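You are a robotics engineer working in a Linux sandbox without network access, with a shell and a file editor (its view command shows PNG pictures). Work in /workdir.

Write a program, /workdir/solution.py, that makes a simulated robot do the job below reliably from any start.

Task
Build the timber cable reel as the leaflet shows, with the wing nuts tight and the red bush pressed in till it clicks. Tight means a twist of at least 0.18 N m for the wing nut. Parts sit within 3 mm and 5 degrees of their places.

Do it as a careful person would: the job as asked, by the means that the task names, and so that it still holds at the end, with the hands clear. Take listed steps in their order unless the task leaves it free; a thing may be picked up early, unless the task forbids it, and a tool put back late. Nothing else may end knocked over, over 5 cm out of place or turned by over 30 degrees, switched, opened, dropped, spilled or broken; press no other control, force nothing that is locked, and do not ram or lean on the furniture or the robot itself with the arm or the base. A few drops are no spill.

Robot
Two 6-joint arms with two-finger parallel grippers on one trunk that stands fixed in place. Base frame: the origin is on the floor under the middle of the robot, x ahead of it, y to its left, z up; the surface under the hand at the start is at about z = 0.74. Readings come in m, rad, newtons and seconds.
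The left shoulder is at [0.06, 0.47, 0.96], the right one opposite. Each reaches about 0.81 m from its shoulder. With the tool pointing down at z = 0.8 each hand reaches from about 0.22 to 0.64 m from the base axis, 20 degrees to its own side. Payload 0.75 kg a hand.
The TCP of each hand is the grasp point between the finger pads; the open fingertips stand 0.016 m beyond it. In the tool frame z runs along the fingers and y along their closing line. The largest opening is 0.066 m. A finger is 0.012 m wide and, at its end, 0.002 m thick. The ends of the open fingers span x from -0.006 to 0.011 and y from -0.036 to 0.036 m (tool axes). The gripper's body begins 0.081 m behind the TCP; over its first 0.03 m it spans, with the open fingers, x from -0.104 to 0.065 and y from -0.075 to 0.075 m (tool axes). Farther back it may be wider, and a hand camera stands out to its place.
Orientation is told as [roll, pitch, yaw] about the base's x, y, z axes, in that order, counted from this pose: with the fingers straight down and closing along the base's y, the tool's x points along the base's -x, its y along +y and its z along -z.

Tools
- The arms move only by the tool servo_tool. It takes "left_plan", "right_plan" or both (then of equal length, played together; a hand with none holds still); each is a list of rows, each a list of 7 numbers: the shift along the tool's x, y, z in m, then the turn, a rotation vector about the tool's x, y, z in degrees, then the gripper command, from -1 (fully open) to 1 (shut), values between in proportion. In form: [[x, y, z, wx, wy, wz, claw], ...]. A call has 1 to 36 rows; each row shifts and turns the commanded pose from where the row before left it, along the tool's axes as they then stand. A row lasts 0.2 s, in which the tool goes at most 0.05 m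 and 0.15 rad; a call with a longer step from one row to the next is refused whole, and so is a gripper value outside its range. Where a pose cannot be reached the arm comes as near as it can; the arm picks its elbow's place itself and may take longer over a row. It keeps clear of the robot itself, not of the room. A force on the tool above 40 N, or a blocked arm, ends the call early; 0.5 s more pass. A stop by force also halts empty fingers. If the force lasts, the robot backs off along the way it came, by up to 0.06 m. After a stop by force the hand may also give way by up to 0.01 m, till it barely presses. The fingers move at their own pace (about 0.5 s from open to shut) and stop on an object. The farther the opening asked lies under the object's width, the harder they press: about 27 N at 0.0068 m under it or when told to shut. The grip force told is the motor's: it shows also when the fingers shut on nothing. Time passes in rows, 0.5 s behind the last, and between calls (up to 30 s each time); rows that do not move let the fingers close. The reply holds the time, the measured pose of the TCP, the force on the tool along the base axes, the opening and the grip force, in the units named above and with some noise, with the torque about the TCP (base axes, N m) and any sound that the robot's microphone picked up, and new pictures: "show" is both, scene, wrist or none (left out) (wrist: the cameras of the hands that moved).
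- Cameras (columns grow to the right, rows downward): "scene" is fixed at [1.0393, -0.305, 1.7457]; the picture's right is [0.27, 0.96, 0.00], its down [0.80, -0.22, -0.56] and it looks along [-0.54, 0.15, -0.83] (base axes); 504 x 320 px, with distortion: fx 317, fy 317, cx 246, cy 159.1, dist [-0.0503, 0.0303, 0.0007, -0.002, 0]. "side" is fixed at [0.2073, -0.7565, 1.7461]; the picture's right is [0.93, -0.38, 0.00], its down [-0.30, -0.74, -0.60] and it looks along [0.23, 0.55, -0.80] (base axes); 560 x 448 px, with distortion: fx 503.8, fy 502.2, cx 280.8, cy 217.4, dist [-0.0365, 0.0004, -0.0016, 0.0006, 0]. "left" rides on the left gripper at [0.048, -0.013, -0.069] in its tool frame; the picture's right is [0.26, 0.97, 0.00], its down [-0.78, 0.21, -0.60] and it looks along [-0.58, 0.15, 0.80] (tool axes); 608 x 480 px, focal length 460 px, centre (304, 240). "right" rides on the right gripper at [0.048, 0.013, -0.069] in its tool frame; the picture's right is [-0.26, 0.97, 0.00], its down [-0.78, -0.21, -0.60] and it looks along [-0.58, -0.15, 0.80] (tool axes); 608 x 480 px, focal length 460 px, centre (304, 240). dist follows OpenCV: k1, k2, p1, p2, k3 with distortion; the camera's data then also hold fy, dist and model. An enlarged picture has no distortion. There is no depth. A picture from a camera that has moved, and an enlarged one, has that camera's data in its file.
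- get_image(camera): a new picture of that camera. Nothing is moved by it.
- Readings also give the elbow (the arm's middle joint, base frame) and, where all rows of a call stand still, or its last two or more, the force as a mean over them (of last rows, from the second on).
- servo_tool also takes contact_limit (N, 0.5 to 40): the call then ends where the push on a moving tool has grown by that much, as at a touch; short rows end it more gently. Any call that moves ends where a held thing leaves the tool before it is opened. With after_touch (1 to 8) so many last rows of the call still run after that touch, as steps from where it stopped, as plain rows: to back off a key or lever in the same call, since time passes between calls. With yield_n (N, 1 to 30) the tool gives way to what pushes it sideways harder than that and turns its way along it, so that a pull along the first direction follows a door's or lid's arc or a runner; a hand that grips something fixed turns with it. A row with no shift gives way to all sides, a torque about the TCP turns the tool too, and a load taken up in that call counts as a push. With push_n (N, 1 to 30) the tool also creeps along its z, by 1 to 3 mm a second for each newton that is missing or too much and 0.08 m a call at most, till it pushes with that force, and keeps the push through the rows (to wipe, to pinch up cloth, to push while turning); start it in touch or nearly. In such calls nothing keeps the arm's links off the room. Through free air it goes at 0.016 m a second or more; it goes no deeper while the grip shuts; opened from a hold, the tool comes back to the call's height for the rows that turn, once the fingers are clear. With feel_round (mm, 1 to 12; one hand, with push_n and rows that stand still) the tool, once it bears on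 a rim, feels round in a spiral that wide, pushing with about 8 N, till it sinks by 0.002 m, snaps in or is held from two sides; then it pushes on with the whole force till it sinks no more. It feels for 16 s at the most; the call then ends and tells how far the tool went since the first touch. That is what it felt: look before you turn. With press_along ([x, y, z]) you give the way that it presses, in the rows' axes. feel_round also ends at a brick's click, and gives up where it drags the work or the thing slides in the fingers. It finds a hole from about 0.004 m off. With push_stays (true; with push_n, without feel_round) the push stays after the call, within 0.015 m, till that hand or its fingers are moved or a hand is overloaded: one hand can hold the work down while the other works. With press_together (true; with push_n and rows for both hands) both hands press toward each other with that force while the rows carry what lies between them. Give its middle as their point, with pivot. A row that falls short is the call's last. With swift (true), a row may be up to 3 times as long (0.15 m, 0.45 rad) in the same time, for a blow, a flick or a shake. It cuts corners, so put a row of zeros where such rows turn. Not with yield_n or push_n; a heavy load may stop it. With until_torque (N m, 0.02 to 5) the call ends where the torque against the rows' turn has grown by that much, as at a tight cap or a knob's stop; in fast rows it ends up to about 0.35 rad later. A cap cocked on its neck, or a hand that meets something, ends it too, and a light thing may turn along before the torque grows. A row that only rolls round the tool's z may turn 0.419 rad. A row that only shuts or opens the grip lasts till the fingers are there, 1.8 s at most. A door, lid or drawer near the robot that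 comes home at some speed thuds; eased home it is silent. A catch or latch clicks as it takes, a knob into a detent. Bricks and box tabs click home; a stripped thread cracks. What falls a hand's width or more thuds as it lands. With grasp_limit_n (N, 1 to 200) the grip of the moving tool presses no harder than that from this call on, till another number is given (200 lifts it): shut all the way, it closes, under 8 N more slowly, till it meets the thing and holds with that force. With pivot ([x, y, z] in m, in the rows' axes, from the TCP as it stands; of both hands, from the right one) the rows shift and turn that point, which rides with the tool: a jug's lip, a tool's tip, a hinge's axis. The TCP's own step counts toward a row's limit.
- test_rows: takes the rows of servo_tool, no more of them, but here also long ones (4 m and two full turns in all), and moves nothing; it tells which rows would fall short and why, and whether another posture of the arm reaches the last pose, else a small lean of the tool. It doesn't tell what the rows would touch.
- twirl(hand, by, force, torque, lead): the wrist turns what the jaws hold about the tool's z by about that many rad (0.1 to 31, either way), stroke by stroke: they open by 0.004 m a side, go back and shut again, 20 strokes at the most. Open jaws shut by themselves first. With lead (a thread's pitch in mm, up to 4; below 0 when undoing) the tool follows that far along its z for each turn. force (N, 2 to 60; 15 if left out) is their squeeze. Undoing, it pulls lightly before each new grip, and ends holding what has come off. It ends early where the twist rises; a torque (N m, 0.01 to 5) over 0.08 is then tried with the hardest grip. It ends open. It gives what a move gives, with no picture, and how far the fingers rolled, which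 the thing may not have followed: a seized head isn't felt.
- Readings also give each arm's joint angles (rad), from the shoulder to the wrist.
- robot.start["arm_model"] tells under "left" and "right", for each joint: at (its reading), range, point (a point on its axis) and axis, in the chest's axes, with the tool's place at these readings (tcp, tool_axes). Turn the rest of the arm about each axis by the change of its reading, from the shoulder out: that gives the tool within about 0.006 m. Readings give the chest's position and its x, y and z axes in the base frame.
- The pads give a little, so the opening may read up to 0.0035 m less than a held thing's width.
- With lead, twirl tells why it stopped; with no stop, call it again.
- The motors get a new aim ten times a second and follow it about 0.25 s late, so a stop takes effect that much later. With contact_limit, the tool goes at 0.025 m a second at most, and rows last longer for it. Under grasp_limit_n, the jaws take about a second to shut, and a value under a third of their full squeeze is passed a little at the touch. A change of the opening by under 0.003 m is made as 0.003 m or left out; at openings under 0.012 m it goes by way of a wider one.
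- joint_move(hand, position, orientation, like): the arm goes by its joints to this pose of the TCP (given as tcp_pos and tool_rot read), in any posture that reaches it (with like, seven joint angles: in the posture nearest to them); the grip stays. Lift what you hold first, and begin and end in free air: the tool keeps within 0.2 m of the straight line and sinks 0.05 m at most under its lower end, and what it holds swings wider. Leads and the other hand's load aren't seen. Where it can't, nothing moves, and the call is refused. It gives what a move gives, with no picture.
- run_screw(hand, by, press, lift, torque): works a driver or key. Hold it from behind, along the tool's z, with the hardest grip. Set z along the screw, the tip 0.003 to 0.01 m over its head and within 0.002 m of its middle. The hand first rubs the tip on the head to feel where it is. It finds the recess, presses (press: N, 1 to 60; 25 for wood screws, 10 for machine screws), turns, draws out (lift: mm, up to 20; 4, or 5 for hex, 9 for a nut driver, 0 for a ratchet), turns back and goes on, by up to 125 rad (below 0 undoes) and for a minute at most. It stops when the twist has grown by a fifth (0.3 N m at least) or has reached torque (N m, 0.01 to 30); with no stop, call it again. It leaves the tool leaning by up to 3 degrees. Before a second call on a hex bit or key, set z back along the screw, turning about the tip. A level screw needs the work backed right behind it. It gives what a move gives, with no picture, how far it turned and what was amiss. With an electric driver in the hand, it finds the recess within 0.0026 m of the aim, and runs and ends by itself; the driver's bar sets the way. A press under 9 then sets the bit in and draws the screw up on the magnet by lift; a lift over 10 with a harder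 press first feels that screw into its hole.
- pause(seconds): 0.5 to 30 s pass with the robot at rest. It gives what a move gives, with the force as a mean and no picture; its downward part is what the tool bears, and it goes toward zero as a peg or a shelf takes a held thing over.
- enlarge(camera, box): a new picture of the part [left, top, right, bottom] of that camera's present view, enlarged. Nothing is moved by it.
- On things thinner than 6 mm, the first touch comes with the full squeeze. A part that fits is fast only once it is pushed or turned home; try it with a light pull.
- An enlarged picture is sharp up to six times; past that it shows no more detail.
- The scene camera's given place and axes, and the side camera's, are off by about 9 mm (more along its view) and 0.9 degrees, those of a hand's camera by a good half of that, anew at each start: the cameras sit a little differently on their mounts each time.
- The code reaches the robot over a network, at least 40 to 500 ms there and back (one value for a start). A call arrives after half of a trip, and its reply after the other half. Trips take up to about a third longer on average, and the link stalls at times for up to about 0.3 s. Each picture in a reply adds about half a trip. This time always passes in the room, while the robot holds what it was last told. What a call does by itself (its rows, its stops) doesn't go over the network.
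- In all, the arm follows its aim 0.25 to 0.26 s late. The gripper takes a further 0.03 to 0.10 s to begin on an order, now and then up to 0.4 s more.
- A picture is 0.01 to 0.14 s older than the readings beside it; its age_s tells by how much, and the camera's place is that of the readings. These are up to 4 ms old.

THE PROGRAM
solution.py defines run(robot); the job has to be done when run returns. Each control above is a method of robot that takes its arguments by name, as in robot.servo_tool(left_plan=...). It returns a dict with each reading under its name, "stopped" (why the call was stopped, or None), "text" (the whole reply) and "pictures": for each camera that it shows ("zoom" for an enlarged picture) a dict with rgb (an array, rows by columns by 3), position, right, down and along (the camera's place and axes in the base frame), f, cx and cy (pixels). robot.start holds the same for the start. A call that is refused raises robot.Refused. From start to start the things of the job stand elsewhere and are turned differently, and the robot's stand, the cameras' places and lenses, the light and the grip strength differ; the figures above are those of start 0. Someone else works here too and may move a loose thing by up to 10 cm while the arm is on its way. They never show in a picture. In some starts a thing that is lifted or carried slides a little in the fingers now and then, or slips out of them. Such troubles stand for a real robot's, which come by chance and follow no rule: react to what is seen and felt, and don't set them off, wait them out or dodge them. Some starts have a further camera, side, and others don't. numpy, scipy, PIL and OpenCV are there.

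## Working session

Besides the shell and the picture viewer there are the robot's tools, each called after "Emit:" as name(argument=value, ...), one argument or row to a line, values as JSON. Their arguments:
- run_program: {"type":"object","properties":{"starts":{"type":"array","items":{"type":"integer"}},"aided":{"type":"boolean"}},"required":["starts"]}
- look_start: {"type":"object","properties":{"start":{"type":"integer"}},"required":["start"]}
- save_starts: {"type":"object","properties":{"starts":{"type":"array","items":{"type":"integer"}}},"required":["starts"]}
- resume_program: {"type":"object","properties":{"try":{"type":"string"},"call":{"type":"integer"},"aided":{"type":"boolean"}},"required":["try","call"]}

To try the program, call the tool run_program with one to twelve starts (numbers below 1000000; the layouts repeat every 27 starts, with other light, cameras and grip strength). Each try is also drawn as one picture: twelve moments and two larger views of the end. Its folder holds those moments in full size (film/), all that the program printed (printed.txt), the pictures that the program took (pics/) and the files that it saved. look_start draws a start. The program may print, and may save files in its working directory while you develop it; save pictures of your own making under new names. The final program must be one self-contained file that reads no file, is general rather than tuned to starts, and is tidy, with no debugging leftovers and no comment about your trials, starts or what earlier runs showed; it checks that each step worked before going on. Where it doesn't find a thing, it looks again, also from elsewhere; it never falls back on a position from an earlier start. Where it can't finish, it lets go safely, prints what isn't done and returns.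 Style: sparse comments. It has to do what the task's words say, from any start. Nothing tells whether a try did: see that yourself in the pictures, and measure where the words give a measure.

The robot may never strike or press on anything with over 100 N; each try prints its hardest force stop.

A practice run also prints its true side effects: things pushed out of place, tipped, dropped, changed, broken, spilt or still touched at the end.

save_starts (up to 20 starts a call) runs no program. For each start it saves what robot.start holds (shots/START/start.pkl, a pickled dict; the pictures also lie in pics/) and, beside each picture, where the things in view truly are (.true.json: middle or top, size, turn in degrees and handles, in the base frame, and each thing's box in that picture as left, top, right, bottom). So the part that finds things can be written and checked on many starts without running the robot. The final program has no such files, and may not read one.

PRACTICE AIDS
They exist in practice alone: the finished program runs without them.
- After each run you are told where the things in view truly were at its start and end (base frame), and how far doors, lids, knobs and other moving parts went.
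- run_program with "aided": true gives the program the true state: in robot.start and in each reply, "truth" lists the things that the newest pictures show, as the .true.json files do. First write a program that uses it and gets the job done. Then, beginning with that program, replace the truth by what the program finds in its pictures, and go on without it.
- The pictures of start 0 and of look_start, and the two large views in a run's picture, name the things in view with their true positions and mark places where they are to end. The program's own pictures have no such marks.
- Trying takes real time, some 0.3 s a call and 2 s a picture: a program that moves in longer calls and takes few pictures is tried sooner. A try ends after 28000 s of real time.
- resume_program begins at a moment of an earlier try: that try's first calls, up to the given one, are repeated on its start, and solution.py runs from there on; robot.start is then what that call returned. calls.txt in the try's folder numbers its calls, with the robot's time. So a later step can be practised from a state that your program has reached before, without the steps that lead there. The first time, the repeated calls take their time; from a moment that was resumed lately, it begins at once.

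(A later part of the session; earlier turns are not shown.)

```bash
cd /workdir; for s in 0 20 22 25; do echo "== $s"; grep -e insert -e TROUBLE -e '  left' -e aside -e 'pick right' runs/013_start$s/dbg.txt | cut -c1-130 | head -48; done
```

```text
== 0
35 126 pick right bush [ 372.4 -293.5  740. ] tilt 0 q [ 0.5  0.4  2.1  0.   0.6 -0. ]
59 189 pick right tube [ 593.1 -297.   740. ] tilt 0 q [ 0.3  0.9  0.9  0.   1.4 -0.2]
74 212   insert True [-0.1 -0.8 -1.   1.4 -1.1  2.2]
77 216   left [ 0.2  0.1 -0.3 -1.3  6.3  1.7]
93 247 pick right stave [314.2 -11.  740. ] tilt 15 q [ 1.2  0.7  1.3 -0.3  1.1 -1.6]
103 268 TROUBLE Lost('the stave was lost from sight')
106 276 pick right stave [314.  -13.6 740. ] tilt 15 q [ 1.2  0.7  1.3 -0.3  1.1 -1.6]
123 308   insert True [-0.8 -0.5 -0.4 -3.1  7.5 -3.6]
126 313   left [ 0.3 -0.2  0.1 -4.1 -8.  -1.9]
144 344 pick right stave [314.9 -11.3 740. ] tilt 15 q [ 1.   0.8  1.1  0.3  1.3 -2. ]
159 377   insert True [ 1.6  1.5  0.7  3.2 -7.1  4.4]
162 382   left [ 1.1  0.6  0.8 -4.4  5.2  2.8]
182 418 pick right stave [316.2 -10.7 740. ] tilt 15 q [ 1.2  0.7  1.4 -0.3  1.  -1.9]
194 445   insert True [-0.8 -2.2  0.3 -7.6  3.6 -0.4]
197 450   left [ -0.3  -1.6   0.4   1.3  -3.  -12.3]
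215 482 pick right stave [317.  -11.3 740. ] tilt 15 q [1.  0.8 1.1 0.3 1.3 1.1]
231 512   insert True [ 0.6 -0.9 -0.2  3.2  0.8 -5.9]
234 517   left [  1.1  -1.2  -0.6   0.6  -2.8 -17. ]
254 552 pick right stave [316.5 -10.3 740. ] tilt 15 q [ 1.2  0.7  1.3 -0.3  1.1 -1.6]
271 583   insert True [-0.4  0.9 -0.1 -0.1 -2.3  3.7]
274 588   left [-0.3  0.3  0.1  3.1  4.2  2.4]
293 623 pick right stave [317.  -10.6 740. ] tilt 15 q [1.  0.8 1.1 0.3 1.3 1.1]
305 648   insert True [ 0.4 -0.1  0.1 -0.1 -1.  -3.2]
308 653   left [ 0.5 -0.   0.5  3.3 -4.4 -1.7]
326 685 pick right stave [316.  -11.8 740. ] tilt 15 q [ 1.2  0.7  1.3 -0.3  1.1 -1.6]
342 722   insert True [ 1.1  1.1  0.1  3.7 -5.9  1.7]
345 727   left [ 0.5  0.5 -0.9 -1.9  0.5  7.3]
364 761 pick right stave [316.1 -10.4 740. ] tilt 15 q [1.  0.8 1.1 0.3 1.3 1.1]
382 795   insert True [ 2.4  0.3 -0.1 -1.6 -2.7  1.2]
385 799   left [0.1 0.3 0.6 3.3 2.8 1.5]
385 799 pick right upper flange [ 572.2 -483.4  740. ] tilt 0 q [-0.   0.8  1.3  0.   1.  -0.1]
395 823   aside 0.64 367 [-1.1  0.2 -0.7  0.  -8.9 36.4]
401 830   insert True [  4.5   2.8  26.   22.2 -29.3 -11.4]
404 834   aside 0.62 363 [ -0.8   1.    2.4   2.4 -14.4  27.6]
409 839   insert False [-1.   0.1 26.1 -6.7  8.1 -0.8]
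412 843   aside 0.62 362 [ -0.5   1.4   2.5   4.4 -15.   30.2]
417 848   insert False [ 1.1  0.1 26.7 -0.4 -3.  -1.7]
420 852   aside 0.63 362 [ -1.1   0.6   2.    4.5 -12.   33.7]
425 858   insert False [ -0.4  -0.8  26.6 -11.8   6.5   2.8]
428 861   aside 0.62 361 [ -1.2   0.7   1.7   2.8 -11.   28.4]
435 869   insert False [ 0.7 -0.4 26.9  3.3 12.5 -6.7]
438 872   aside 0.61 366 [ -0.6   1.    1.9   1.8 -11.7  34. ]
444 879   insert False [ 1.1  0.5 26.8 -0.8  1.  -2. ]
447 883   aside 0.62 364 [ -0.3   1.3   2.    2.8 -13.6  29. ]
452 888   insert False [-0.3  0.3 26.8 -0.9  3.   4.7]
455 892   aside 0.67 363 [ -0.4   0.3   2.1   2.5 -13.7  44.2]
460 897   insert False [-0.8 -1.  27.1 -7.1 10.8  3.1]
463 901   aside 0.66 363 [ -0.5   1.1   1.9   7.9 -11.8  38.1]
== 20
47 180 pick right tube [ 501.4 -207.8  740. ] tilt 0 q [0.5 0.7 1.2 0.1 1.2 0. ]
60 208   insert True [ 1.3  1.7  0.5  4.6 -3.9  4.2]
63 213   left [ 0.1 -0.  -0.2 -0.5  3.7  0.6]
81 246 pick right stave [213.  11. 740.] tilt 15 q [1.1 0.6 1.4 0.4 1.1 1.5]
105 290   insert True [ 1.4  0.1 -0.4 -0.  -1.2  3.8]
108 294   left [  2.6  -0.4   0.7 -10.3  -3.3   3.6]
126 330 pick right stave [213.2  10.2 740. ] tilt 15 q [ 1.4  0.7  1.2 -0.2  1.2 -1.1]
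142 363   insert True [-0.8 -0.6 -0.5 -0.7  2.6  1.3]
145 367   left [-0.8 -1.2  0.8  0.4 -2.3 -1.8]
162 400 pick right stave [212.9   9.8 740. ] tilt 15 q [1.1 0.6 1.4 0.4 1.1 1.5]
179 432   insert True [-0.5  1.7 -0.4  7.  -2.2  0.1]
182 437   left [ 0.1  0.6  0.3 -8.4 -0.9 -9.6]
200 470 pick right stave [214.2   6.3 740. ] tilt 15 q [ 1.4  0.7  1.3 -0.2  1.2 -1.1]
218 502   insert True [ 1.5 -0.6 -0.2 -2.2 -5.5  2.2]
221 507   left [ 1.2 -1.1 -1.  -0.8 -3.7 -0.5]
241 544 pick right stave [213.9   8.2 740. ] tilt 15 q [1.1 0.6 1.4 0.4 1.1 1.5]
260 577   insert True [ 3.1  1.9  3.6  6.3 -5.3 -3.1]
271 589   insert True [ 1.3 -0.2  0.2  2.9 -1.3  2.1]
274 594   left [-0.5 -0.2 -1.3  9.8  1.   8.8]
290 626 pick right stave [216.8  16.3 740. ] tilt 15 q [ 1.4  0.7  1.2 -0.2  1.3  2. ]
302 652 TROUBLE Moved('the reel was lost from sight')
314 680 pick right stave [ 456.9 -241.9  740. ] tilt 15 q [0.5 0.4 1.8 0.1 0.6 0. ]
323 695 TROUBLE Moved('the reel was lost from sight')
335 722 pick right stave [ 431.1 -682.2  740. ] tilt 15 q [-0.5  0.3  2.   0.1  0.6  0. ]
342 737 TROUBLE Moved('the reel was lost from sight')
354 764 pick right stave [ 431.8 -683.5  740. ] tilt 15 q [-0.5  0.3  2.   0.1  0.6  0. ]
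363 781 TROUBLE Moved('the reel was lost from sight')
374 808 pick right stave [ 454.5 -243.4  740. ] tilt 15 q [ 0.5  0.4  1.8  0.1  0.6 -0. ]
383 822 TROUBLE Moved('the reel was lost from sight')
393 848 pick right stave [ 456.4 -246.2  740. ] tilt 15 q [ 0.5  0.4  1.8  0.1  0.6 -0. ]
401 862 TROUBLE Moved('the reel was lost from sight')
== 22
50 185 pick right tube [ 612.3 -289.2  740. ] tilt 0 q [ 0.3  1.   0.7  0.1  1.5 -1.7]
66 208   insert True [ 0.4 -1.1  0.2 -2.3 -2.3  5.9]
69 212   left [ 0.2 -0.4  0.1 -1.2 -0.9  0.3]
89 246 pick right stave [331.2   4.5 740. ] tilt 15 q [ 1.2  0.8  1.1 -0.2  1.2 -1.6]
106 280   insert True [-1.3  0.4  0.3  0.7  3.2 -3. ]
109 284   left [  0.2  -1.8  -2.3 -14.3   2.5 -14.4]
128 315 pick right stave [332.7   4.  740. ] tilt 15 q [ 1.   0.9  0.9  0.3  1.4 -1.9]
140 343   insert True [ 1.1  0.8  0.4  3.3 -3.9 -2.5]
143 348   left [ 0.1  0.2  1.1 -0.   5.1  0.7]
162 378 pick right stave [331.9   1.8 740. ] tilt 15 q [ 1.1  0.6  1.4 -0.1  0.9 -2.4]
181 414   insert True [ 0.4 -0.3  0.5 -1.9 -0.9 -3.5]
184 419   left [-0.  -0.6  0.8 -0.8  1.4 -7.6]
204 451 pick right stave [329.8   5.6 740. ] tilt 15 q [1.  0.9 0.9 0.3 1.4 1.2]
219 478   insert True [-0.  -0.4 -0.4  2.   1.  -4.1]
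222 482   left [  0.7  -0.9   0.8  -0.7  -2.9 -14.8]
241 514 pick right stave [331.5   0.2 740. ] tilt 15 q [ 1.2  0.8  1.2 -0.2  1.2 -1.6]
263 548   insert True [ 0.3 -0.4  0.2 -3.5 -4.3  5.6]
266 552   left [ 0.2 -0.5 -0.4  0.7  1.3  0.1]
286 586 pick right stave [332.5   4.5 740. ] tilt 15 q [1.  0.9 0.9 0.3 1.4 1.2]
304 616   insert True [-1.8 -0.4 -0.6 -1.6  5.4  8.6]
307 620   left [ -1.1  -0.7   0.1   5.9   0.7 -10.7]
325 652 pick right stave [332.9   3.5 740. ] tilt 15 q [ 1.2  0.8  1.1 -0.2  1.2 -1.6]
343 690   insert True [ 0.4 -0.4 -0.9  3.  -1.5  0.8]
346 694   left [ 0.5 -0.  -0.6 -3.4  0.3 -6.3]
367 729 pick right stave [328.8   6.6 740. ] tilt 15 q [1.  0.9 0.9 0.3 1.4 1.2]
381 758   insert True [ 1.  -0.1 -1.3 -0.1 -3.7 -1.7]
384 762   left [ 0.6 -0.9  0.3  1.   3.4  6.4]
384 762 pick right upper flange [ 402.3 -494.8  740. ] tilt 0 q [-0.1  0.4  2.1  0.1  0.6  0.1]
395 786   aside 0.88 376 [-4.1 -3.1 -0.8 -6.9 -9.6 12.3]
398 790   insert True [-0.7 -0.2  2.3 -6.4  5.9 -0.3]
401 794 TROUBLE Lost('the upper flange was lost from sight')
451 957 TROUBLE Trouble('a upper flange cannot be found')
495 1074 TROUBLE Trouble('a upper flange cannot be found')
539 1191 TROUBLE Trouble('a upper flange cannot be found')
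583 1308 TROUBLE Trouble('a upper flange cannot be found')
627 1425 TROUBLE Trouble('a upper flange cannot be found')
== 25
34 133 pick right tube [ 525.  -130.4  740. ] tilt 0 q [0.6 1.  0.7 0.  1.5 0.1]
51 178 pick right wing nut [294.5   0.3 748. ] tilt 90 q [1.1 0.9 1.2 0.  1.1 0.8]
71 208 pick right wing nut [ 424.8 -176.3  748. ] tilt 90 q [ 0.7  0.7  1.5  0.   0.9 -1.1]
92 241 pick right bush [344.6 -75.8 740. ] tilt 0 q [ 0.9  0.7  1.5  0.   1.  -0.1]
117 291 pick right tube [ 439.4 -596.2  740. ] tilt 0 q [-0.3  0.3  1.8  0.   1.   0.2]
132 316   insert True [-0.5 -1.3 -0.5 -3.5 -0.5  1. ]
135 322   left [-0.1  0.3 -0.3  3.3  3.2  2.1]
157 354 pick right stave [331.3  47.8 740. ] tilt 15 q [1.  0.8 1.2 0.2 1.  2.6]
174 389   insert True [-0.9 -0.5  0.2 -1.9  2.3 -0.9]
177 394   left [ -1.5  -0.5  -1.1  -4.7   2.4 -10.8]
196 426 pick right stave [330.2  49.2 740. ] tilt 0 q [ 1.1  1.   0.6  0.   1.5 -0.4]
212 454   insert True [ 1.3  0.5  5.5 10.  -4.7  3.5]
219 462   insert True [-0.1  0.6  0.7  5.   1.3  0.1]
222 467   left [ 1.   0.8 -0.7  7.3  4.7  5.5]
237 496 pick right stave [331.1  46.3 740. ] tilt 0 q [1.1 1.  0.7 0.  1.5 1.4]
252 525   insert True [-0.1 -0.6 -0.9  2.  -4.5  4.1]
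255 530   left [-0.2  0.1  0.5  1.2 -1.8  0.4]
273 558 pick right stave [328.7  47.3 740. ] tilt 0 q [ 1.1  1.   0.6  0.   1.5 -0.4]
286 585   insert True [  3.9  -1.3   4.7   3.6  -8.7 -13. ]
293 592   insert False [-0.9  0.3  6.9 -2.1  9.9  7.5]
301 601   insert True [ 3.   0.8  5.7  6.8 -3.4  2.1]
310 611   insert True [ 4.8 -1.4  5.6  2.6 -8.8 -1.5]
318 620   insert True [ 3.9 -0.4  6.   5.5 -7.6  4.2]
320 622 TROUBLE Moved('the reel was lost from sight')
329 647 pick right stave [ 448.5 -579.3  740. ] tilt 15 q [-0.3  0.5  1.6  0.   1.3  0. ]
347 674   insert True [-1.9 -1.1  1.3 -0.8  3.9  8. ]
350 678   left [-0.4  0.3 -0.8  0.   2.2  6.2]
366 707 pick right stave [328.3  41.4 740. ] tilt 15 q [1.  0.7 1.2 0.2 1.  2.6]
382 737   insert True [-0.3 -0.2  0.1 -0.  -2.3  5.8]
385 742   left [ -0.6  -0.2   0.4  -1.2  -5.1 -12.3]
406 773 pick right stave [330.7  41.3 740. ] tilt 0 q [ 1.1  1.   0.7  0.   1.5 -0.5]
423 805   insert True [  3.1   5.3   5.   15.3 -15.9   5. ]
432 815   insert True [  2.8   6.4   5.8  12.9 -14.2   6. ]
439 824   insert True [  2.6   6.8   5.7  18.7 -11.    7.2]
448 834   insert True [ 1.1  2.2 -0.7  5.7 -1.4 -6.8]
451 839   left [ 0.3  0.3 -0.9 -2.7 -0.   5.9]
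470 870 pick right stave [329.8  42.2 740. ] tilt 15 q [1.  0.7 1.2 0.2 1.  2.6]
491 906   insert True [ 0.6 -1.3 -0.8 -4.2  1.7 -1.6]
494 911   left [ 0.8 -1.4  0.2  3.2  2.8  5.2]
512 940 pick right stave [331.  44. 740.] tilt 0 q [ 1.1  1.   0.7  0.   1.5 -0.4]
530 972   insert True [-1.8  4.   3.9  3.7 -1.7  8.7]
541 983   insert True [ 1.9 -0.5  0.8  5.2 -2.3 -2.1]
544 988   left [ 2.1 -0.4 -1.1 -1.5 -0.2  2.4]
544 988 pick right upper flange [ 456.1 -378.7  740. ] tilt 0 q [ 0.2  0.5  1.9  0.   0.8 -0.3]
551 1006   aside 0.58 388 [-1.  -2.3 -0.2 -3.6 -3.5  1.2]
557 1012   insert False [  1.5  -0.4  26.6  -1.3 -12.8 -12.8]
560 1016   aside 0.57 382 [-0.9 -1.5  1.3 -0.1 -5.1  2.8]
565 1021   insert False [-0.5  0.9 27.   4.9 -5.9  7.2]
```

```bash
cd /workdir; ls; wc -l src/*.py; cat mk.sh; ls runs | tail -20
```

```text
__pycache__
dev
mk.sh
mont.py
pics
runs
shots
solution.py
src
start0
top.py
v
  117 src/a_math.py
  304 src/b_arm.py
  280 src/c_vision.py
  194 src/d_parts.py
   94 src/e_calib.py
  223 src/f_site.py
  277 src/g_hands.py
  225 src/h_survey.py
  227 src/i_job.py
   81 src/x_dev.py
 2022 total
#!/bin/sh
cd /workdir; cat src/[a-w]_*.py "$@" > solution.py; python3 -m py_compile solution.py
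007_start13
007_start15
007_start4
007_start6
008_start0
008_start15
008_start22
008_start4
009_start22
009_start4
010_start22
011_start22
012_start0
012_start20
012_start22
012_start25
013_start0
013_start20
013_start22
013_start25
```

```bash
cd /workdir; cat src/a_math.py src/b_arm.py
```

```text
"""Builds the timber cable reel: tube, eight staves, upper flange, washers, wing nuts, red bush."""
import copy
import itertools

import cv2
import numpy as np
from scipy.optimize import least_squares
from scipy.spatial import ConvexHull

cv2.setNumThreads(1)
MM = 0.001
DEG = np.pi / 180
BENCH = 0.74
X, Y, Z = np.eye(3)


class Trouble(Exception):
    """A step did not work out."""


# ---------------------------------------------------------------- poses

def unit(v):
    return v / (np.linalg.norm(v, axis=-1, keepdims=True) + 1e-12)


def norm(v):
    return float(np.linalg.norm(v))


def wrap(a, period=2 * np.pi):
    return (a + period / 2) % period - period / 2


def heading(a):
    return np.array([np.cos(a), np.sin(a), 0.0])


def bearing(v):
    return float(np.arctan2(v[1], v[0]))


def rot(v):
    return cv2.Rodrigues(np.asarray(v, float))[0]


def rotvec(R):
    v = 0.5 * np.array([R[2, 1] - R[1, 2], R[0, 2] - R[2, 0], R[1, 0] - R[0, 1]])
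    s, c = norm(v), (R[0, 0] + R[1, 1] + R[2, 2] - 1) / 2
    if s < 1e-6:
        return v if c > 0 else cv2.Rodrigues(np.ascontiguousarray(R[:3, :3]))[0].ravel()
    return v * np.arctan2(s, c) / s


def swing(a, b):
    """The least rotation that takes direction a to direction b."""
    v = np.cross(a, b)
    return rot(unit(v) * np.arctan2(norm(v), a @ b))


def pose(p=(0, 0, 0), R=None):
    T = np.eye(4)
    T[:3, 3] = p
    if R is not None:
        T[:3, :3] = R
    return T


def flat(x, y, z, yaw=0.0):
    return pose((x, y, z), rot(Z * yaw))


def inv(T):
    return pose(-T[:3, :3].T @ T[:3, 3], T[:3, :3].T)


def put(T, P):
    return np.asarray(P, float) @ T[:3, :3].T + T[:3, 3]


def at(T):
    return T[:3, 3].copy()


def yaw_of(T):
    return bearing(T[:3, 0])


def lean_of(T):
    return float(np.arccos(np.clip(T[2, 2], -1, 1)))


def moved(T, v):
    return pose(v) @ T


def nudge(T, d):
    """T shifted by d[:3] and turned about its own origin by d[3:], both along the outer axes."""
    return pose(T[:3, 3] + d[:3], rot(d[3:]) @ T[:3, :3])


def gap(A, B):
    """The nudge that takes B to A."""
    return np.r_[A[:3, 3] - B[:3, 3], rotvec(A[:3, :3] @ B[:3, :3].T)]


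def levelled(T):
    return pose(at(T), swing(T[:3, 2], Z) @ T[:3, :3])


def skew(v):
    return np.array([[0, -v[2], v[1]], [v[2], 0, -v[0]], [-v[1], v[0], 0]])


def downward(yaw, pitch=0.0):
    """Tool axes with the camera looking toward yaw, the fingers leaning that way by pitch."""
    return rot(Z * yaw) @ rot(-Y * pitch) @ np.diag([-1.0, 1.0, -1.0])


# ---------------------------------------------------------------- arms

WRIST_TO_TOOL = np.array([[0.0, 0, 1], [0, 1, 0], [-1, 0, 0]])
OPENING, TIP, PAD = 66 * MM, 15.7 * MM, 4 * MM
# Half the band in which friction holds each joint against its command, in rad; the shoulder's grows with its load.
STICTION = np.array([2.6, 2.0, 4.8, 4.0, 4.5, 4.2]) * 1e-3
SHOULDER = np.eye(6)[1]
# How far off a joint ends once it has been moved.
SCATTER = np.array([1.2, 2.6, 1.8, 2.0, 2.0, 2.0]) * 1e-3


class Arm:
    """One arm: its kinematics, the error of its readings and its moves. Poses are true poses."""

    def __init__(self, robot, side):
        self.robot, self.side, self.reply = robot, side, robot.start
        model = robot.start['arm_model'][side]
        joints = [0, 1, 3, 4, 5, 6]
        points = np.array(model['point'] + [model['tcp']])
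        self.mirror = 1 if side == 'right' else -1
        self.signs = np.array([self.mirror, 1, 1, self.mirror, 1, self.mirror])
        self.base = points[1] + robot.start['chest position']
        self.links = [norm(points[b] - points[a]) for a, b in ((1, 3), (3, 5), (5, 7))]
        upper = points[3] - points[1]
        self.rest = np.arctan2(upper[2], upper[:2] @ unit(points[5, :2] - points[1, :2])) + model['at'][1]
        self.limits = np.array(model['range'])[joints]
        self.error = np.zeros(16)
        self.load = 0.0
        self.slack = np.zeros(6)
        self.opening = OPENING
        self.doubt = 61
        self.looked = None
        self.parked = False
        self.part = self.grasp = self.held = None
        self.read(robot.start)
        self.lens = inv(self.chain(self.q)[0]) @ camera_pose(robot.start['pictures'][side])

    def chain(self, q):
        """Tool pose, joint axes and points on them, for the arm without errors."""
        turn = rot(Z * q[0])
        lift = self.rest - q[1]
        elbow = self.base + turn @ np.array([np.cos(lift), 0, np.sin(lift)]) * self.links[0]
        fore = turn @ rot(Y * (q[1] + q[2] - np.pi / 2))
        wrist = elbow + fore[:, 0] * self.links[1]
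        hand = fore @ rot(X * q[3]) @ rot(Y * q[4])
        T = pose(wrist + hand[:, 0] * self.links[2], hand @ rot(X * q[5]) @ WRIST_TO_TOOL)
        axes = np.array([Z, turn[:, 1], turn[:, 1], fore[:, 0], hand[:, 1], hand[:, 0]])
        return T, axes, np.array([self.base, self.base, elbow, wrist, wrist, wrist])

    def place_wrist(self, azimuth, out, up, pointing):
        """The first five joints for a wrist place and a finger direction, or None."""
        a, b, _ = self.links
        span = np.hypot(out, up)
        if not 0.12 < span < a + b - 1e-4:
            return None
        lift = np.arctan2(up, out) + np.arccos((a * a + span * span - b * b) / (2 * a * span))
        pitch = np.arctan2(up - a * np.sin(lift), out - a * np.cos(lift))
        d = (rot(Z * azimuth) @ rot(-Y * pitch)).T @ pointing
        shoulder = self.rest - lift
        return np.array([azimuth, shoulder, np.pi / 2 - shoulder - pitch,
                         np.arctan2(d[1], -d[2]), np.arccos(np.clip(d[0], -1, 1)), 0.0])

    def unchain(self, T):
        w = at(T) - T[:3, 2] * self.links[2] - self.base
        q = self.place_wrist(bearing(w), np.hypot(w[0], w[1]), w[2], T[:3, 2])
        if q is not None:
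            x = self.chain(q)[0][:3, :3].T @ T[:3, 0]
            q[5] = np.arctan2(x[1], x[0])
        return q

    def torques(self, q, load):
        """Gravity's torque on each joint, from rough link masses."""
        T, axes, points = self.chain(q)
        places = np.array([(points[1] + points[2]) / 2, (points[2] + points[3]) / 2, put(T, (0, 0, -0.115)), at(T)])
        weights = np.array([7.8, 6.9, 8.8, load]) * (np.arange(6)[:, None] <= [1, 2, 4, 4])
        arms = weights @ places - weights.sum(1)[:, None] * points
        return axes[:, 1] * arms[:, 0] - axes[:, 0] * arms[:, 1]

    def bend(self, q, load=None):
        """True joint angles less the read ones."""
        give = np.r_[0, self.error[12:16], 0]
        return self.error[:6] + give * (self.torques(q, self.load if load is None else load) - [0, 6, 3.5, 0, 0, 0])

    def true(self, q, load=None):
        return self.chain(q + self.bend(q, load))[0]

    def mount(self):
        return nudge(self.lens, self.error[6:12])

    def solve(self, T, spare=0.0):
        """Joint readings at which the tool truly is at T, or None."""
        aim = self.unchain(T)
        if aim is None:
            return None
        q = aim - self.bend(aim - self.bend(aim))
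        room = np.minimum(q - self.limits[:, 0], self.limits[:, 1] - q)
        straight = np.pi / 2 - self.rest
        if room.min() < 0.08 + spare or q[2] < straight + 0.2 + spare or q[4] < 0.2 + spare or abs(q[3]) > 2.0:
            return None
        return q

    def read(self, reply):
        self.reply = reply
        angles = np.array(reply[self.side + '_joint angles'])[[0, 1, 3, 4, 5, 6]] * self.signs
        roll, pitch, yaw = reply[self.side + '_tool_rot']
        T = pose(reply[self.side + '_tcp_pos'], rot(Z * yaw) @ rot(Y * pitch) @ rot(X * roll) @ downward(0))
        q = self.unchain(T)
        self.q = q if q is not None and np.abs(q - angles).max() < 0.02 else angles

    @property
    def tool(self):
        return self.true(self.q)

    @property
    def width(self):
        return self.reply[self.side + '_width']

    def send(self, rows, **options):
        claw = float(np.clip(1 - 2 * self.opening / OPENING, -1, 1))
        rows = [[float(v) for v in row] + [claw] for row in rows]
        self.parked = False
        self.read(self.robot.servo_tool(**{self.side + '_plan': rows}, **options))
        return self.reply

    def follow(self, path, rest=0, show=None, bearing_on=False, **options):
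        """Runs through joint readings, leading each joint by its friction. False if it ended early."""
        path = list(path)
        band = STICTION + SHOULDER * 0.0017 * abs(self.torques(path[-1], self.load)[1])
        while path:
            last, slack, rows = self.q, np.clip(self.slack, -band, band), []
            T = self.chain(last + self.slack)[0]
            while path and len(rows) < 30:
                q = path.pop(0)
                slack = np.where(np.abs(q - last) > 4e-4, np.sign(q - last) * band, slack)
                U = self.chain(q + slack)[0]
                d = gap(inv(T) @ U, np.eye(4))
                count = int(max(norm(d[:3]) / 0.049, norm(d[3:]) / 0.148)) + 1
                rows += [np.r_[rot(-d[3:] * k / count) @ d[:3], d[3:] / DEG] / count for k in range(count)]
                T, last = U, q
            rows += [np.zeros(6)] * (0 if path else rest)
            reply = self.send(rows, **options, **({'show': show} if show and not path else {}))
            if reply['stopped'] or 'out of reach' in reply['text']:
                self.slack = np.zeros(6)
                return False
            self.slack = last + slack - self.q
            if not bearing_on:
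                self.slack = np.clip(self.slack, -band, band)
        return True

    def arc(self, start, goal):
        """Joint readings from start to goal, with the wrist going round the shoulder."""
        ends = []
        for q in (start, goal):
            T, _, points = self.chain(q)
            w = points[3] - self.base
            ends.append(np.r_[q[0], w @ heading(q[0]), w[2], rot(-Z * q[0]) @ T[:3, 2], q[5] + q[3] * np.cos(q[4])])
        d = ends[1] - ends[0]
        shift = norm(at(self.chain(goal)[0]) - at(self.chain(start)[0]))
        path = []
        for t in eased(max(shift / 0.038, abs(d[0]) / 0.085, np.hypot(norm(d[3:6]), d[6] - d[0]) / 0.125))[:-1]:
            s = ends[0] + t * d
            pointing = unit(s[3:6])
            up = s[2] + self.links[2] * (s[5] - pointing[2])
            q = self.place_wrist(s[0], min(s[1], np.sqrt(0.603 ** 2 - up ** 2)), up, rot(Z * s[0]) @ pointing)
            q[5] = s[6] - q[3] * np.cos(q[4])
            path.append(np.clip(q, self.limits[:, 0] + 0.06, self.limits[:, 1] - 0.06))
        return path + [goal]

    def line(self, start, goal, step=0.025):
        """Joint readings along the straight way between two poses."""
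        d = gap(goal, start)
        path = [self.solve(nudge(start, d * t), -0.06) for t in eased(max(norm(d[:3]) / step, norm(d[3:]) / 0.11))]
        if any(q is None for q in path) or np.abs(np.diff(path + path[-1:], axis=0)).max() > 1.0:
            raise Trouble('the %s hand cannot go straight there' % self.side)
        return path

    def glide(self, goal, step=0.025, **options):
        return self.follow(self.line(self.tool, goal, step), **options)

    def raised(self, T, height):
        """T lifted to that height, and drawn in as far as the arm's reach asks."""
        inward = -heading(bearing(at(T) - self.base))
        for pull in np.arange(0, 0.2, 0.01):
            U = moved(T, Z * max(height - T[2, 3], 0) + inward * pull)
            if self.solve(U, -0.02) is not None:
                return U
        raise Trouble('the %s hand cannot rise there' % self.side)

    def rise(self, T, height):
        """Joint readings from T up to that height."""
        steps = eased((height - T[2, 3]) / 0.035) if height > T[2, 3] + 0.003 else []
        return [self.solve(self.raised(T, T[2, 3] + t * (height - T[2, 3])), -0.06) for t in steps]

    def across(self, start, goal):
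        """Like arc, but by way of an upright hand where the wrist would pass through straight."""
        path = self.arc(start, goal)
        if min(q[4] for q in path) < min(start[4], goal[4], 0.3) - 0.03:
            middle = self.chain(path[len(path) // 2])[0]
            upright = self.raised(pose(at(middle), swing(middle[:3, 2], -Z) @ middle[:3, :3]), 0)
            via = self.solve(upright, -0.06)
            path = self.arc(start, via) + self.arc(via, goal)
        return path

    def viewpoint(self, target, R, distance, row=120):
        """The pose with axes R that has the target in that picture row, so far from the camera."""
        return pose(target - R @ put(self.mount(), unit(np.array([0, (row - 240) / 460, 1])) * distance), R)

    def jacobian(self, q, point):
        _, axes, places = self.chain(q + self.bend(q))
        return np.vstack([np.cross(axes, put(self.true(q), point) - places).T, axes.T])

    def dipped(self, point, z):
        """The joints as they are, but with the shoulder turned till that point of the tool is at z."""
        q = self.q
        for _ in range(2):
            q = q + SHOULDER * (z - put(self.true(q), point)[2]) / self.jacobian(q, point)[2, 1]
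        return q

    def settle(self, goal, point=(PAD, 0, 0.01), within=0.7 * MM, upright=None, tries=6):
        """Moves as few joints as will do, till that point of the tool is at its goal.

        Without upright, the point is only lined up, so that the shoulder alone will lower it to the goal."""
        weights = 1 / np.array([within, within, upright or 1, 0.02, 0.02, 0.025])
        for attempt in range(tries + 1):
            q = self.q if upright else self.dipped(point, put(goal, point)[2])
            miss = weights * gap(goal @ pose(point), self.true(q) @ pose(point))
            if norm(miss) < 1 + 0.1 * attempt or attempt == tries:
                log('  settle', attempt, miss / weights * 1e3, round((self.tool[2, 3] - goal[2, 3]) * 1e3, 1))
                return
            J = self.jacobian(q, point)
            J = (J if upright else J - np.outer(J[:, 1], J[2] / J[2, 1])) * weights[:, None]
            choices = []
            for moving in itertools.product((0, 1), repeat=6):
                step = np.linalg.solve((J * moving).T @ (J * moving) + 300 * np.eye(6), (J * moving).T @ miss)
                choices.append((norm(miss - J @ step) ** 2 + norm(J * moving * SCATTER) ** 2, step))
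            step = min(choices[1:], key=lambda choice: choice[0])[1]
            if not upright and put(self.true(self.q + step), point)[2] < put(goal, point)[2] + 1.5 * MM:
                step -= SHOULDER * 0.006
            self.follow([self.q + step])

    def poise(self, goal, point, height):
        """The pose from which the shoulder alone lowers that point of the tool by height to its goal."""
        q = self.solve(goal, -0.06)
        if q is None:
            raise Trouble('the %s hand does not reach there' % self.side)
        return self.true(q + SHOULDER * height / self.jacobian(q, point)[2, 1])

    def dip(self, point, z, beyond, step=4 * MM):
        """Lowers that point to z by the shoulder alone, and gives its height once it is there or borne."""
        start = self.q
        for extra in np.arange(0, beyond + 1e-6, step):
            aim = self.dipped(point, z - extra)
            self.follow([start + SHOULDER * (aim - start)], bearing_on=True)
            height = put(self.tool, point)[2]
            if height < z + 1.5 * MM:
                break
        log('  dip', extra * 1e3, round((height - z) * 1e3, 1))
        return height

    def press(self, goal, beyond, step=0.008):
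        """Goes to the goal and bears down; gives how far above the goal the tool stays."""
        path = self.line(self.tool, goal, step)
        lever = self.jacobian(path[-1], np.zeros(3))[2]
        push = np.array([0, lever[1], 0.6 * lever[2], 0, 0, 0])
        self.follow(path + [path[-1] - push * beyond / (push @ lever)], bearing_on=True)
        return self.tool[2, 3] - goal[2, 3]

    def touch_down(self, goal):
        """Goes down to the goal and on, till something bears the tool."""
        self.glide(moved(goal, Z * 2 * MM), 0.008)
        start = self.q
        for beyond in np.arange(3, 20, 4) * MM:
            aim = self.dipped(np.zeros(3), goal[2, 3] - beyond)
            self.follow([start + SHOULDER * (aim - start)], bearing_on=True)
            if self.tool[2, 3] - goal[2, 3] + beyond > 3.5 * MM:
                break
        log('  touch', beyond * 1e3, gap(self.tool, goal) * 1e3)
        return self.tool[2, 3] - goal[2, 3]

    def grip(self, opening):
        """Sets the fingers, with any push taken off the arm."""
        self.opening = opening
        self.follow([self.q], rest=2)

    def look(self):
        """A picture taken at rest."""
        if self.side not in self.reply['pictures'] or self.looked is self.reply:
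            self.send([np.zeros(6)], show='wrist')
        self.looked = self.reply
        return View(self.reply['pictures'][self.side], self)


def eased(rows):
    """Shares of a way that takes that many rows at full pace, with a gentle start and end."""
    n = int(rows + 1.7) if rows > 0.3 else 1
    pace = np.minimum(np.minimum(np.arange(n) + 1, n - np.arange(n) - 0.3) / 2, 1)
    return np.cumsum(pace) / pace.sum()


def camera_pose(picture):
    u, _, v = np.linalg.svd(np.stack([picture['right'], picture['down'], picture['along']], 1))
    return pose(picture['position'], u @ v)
```

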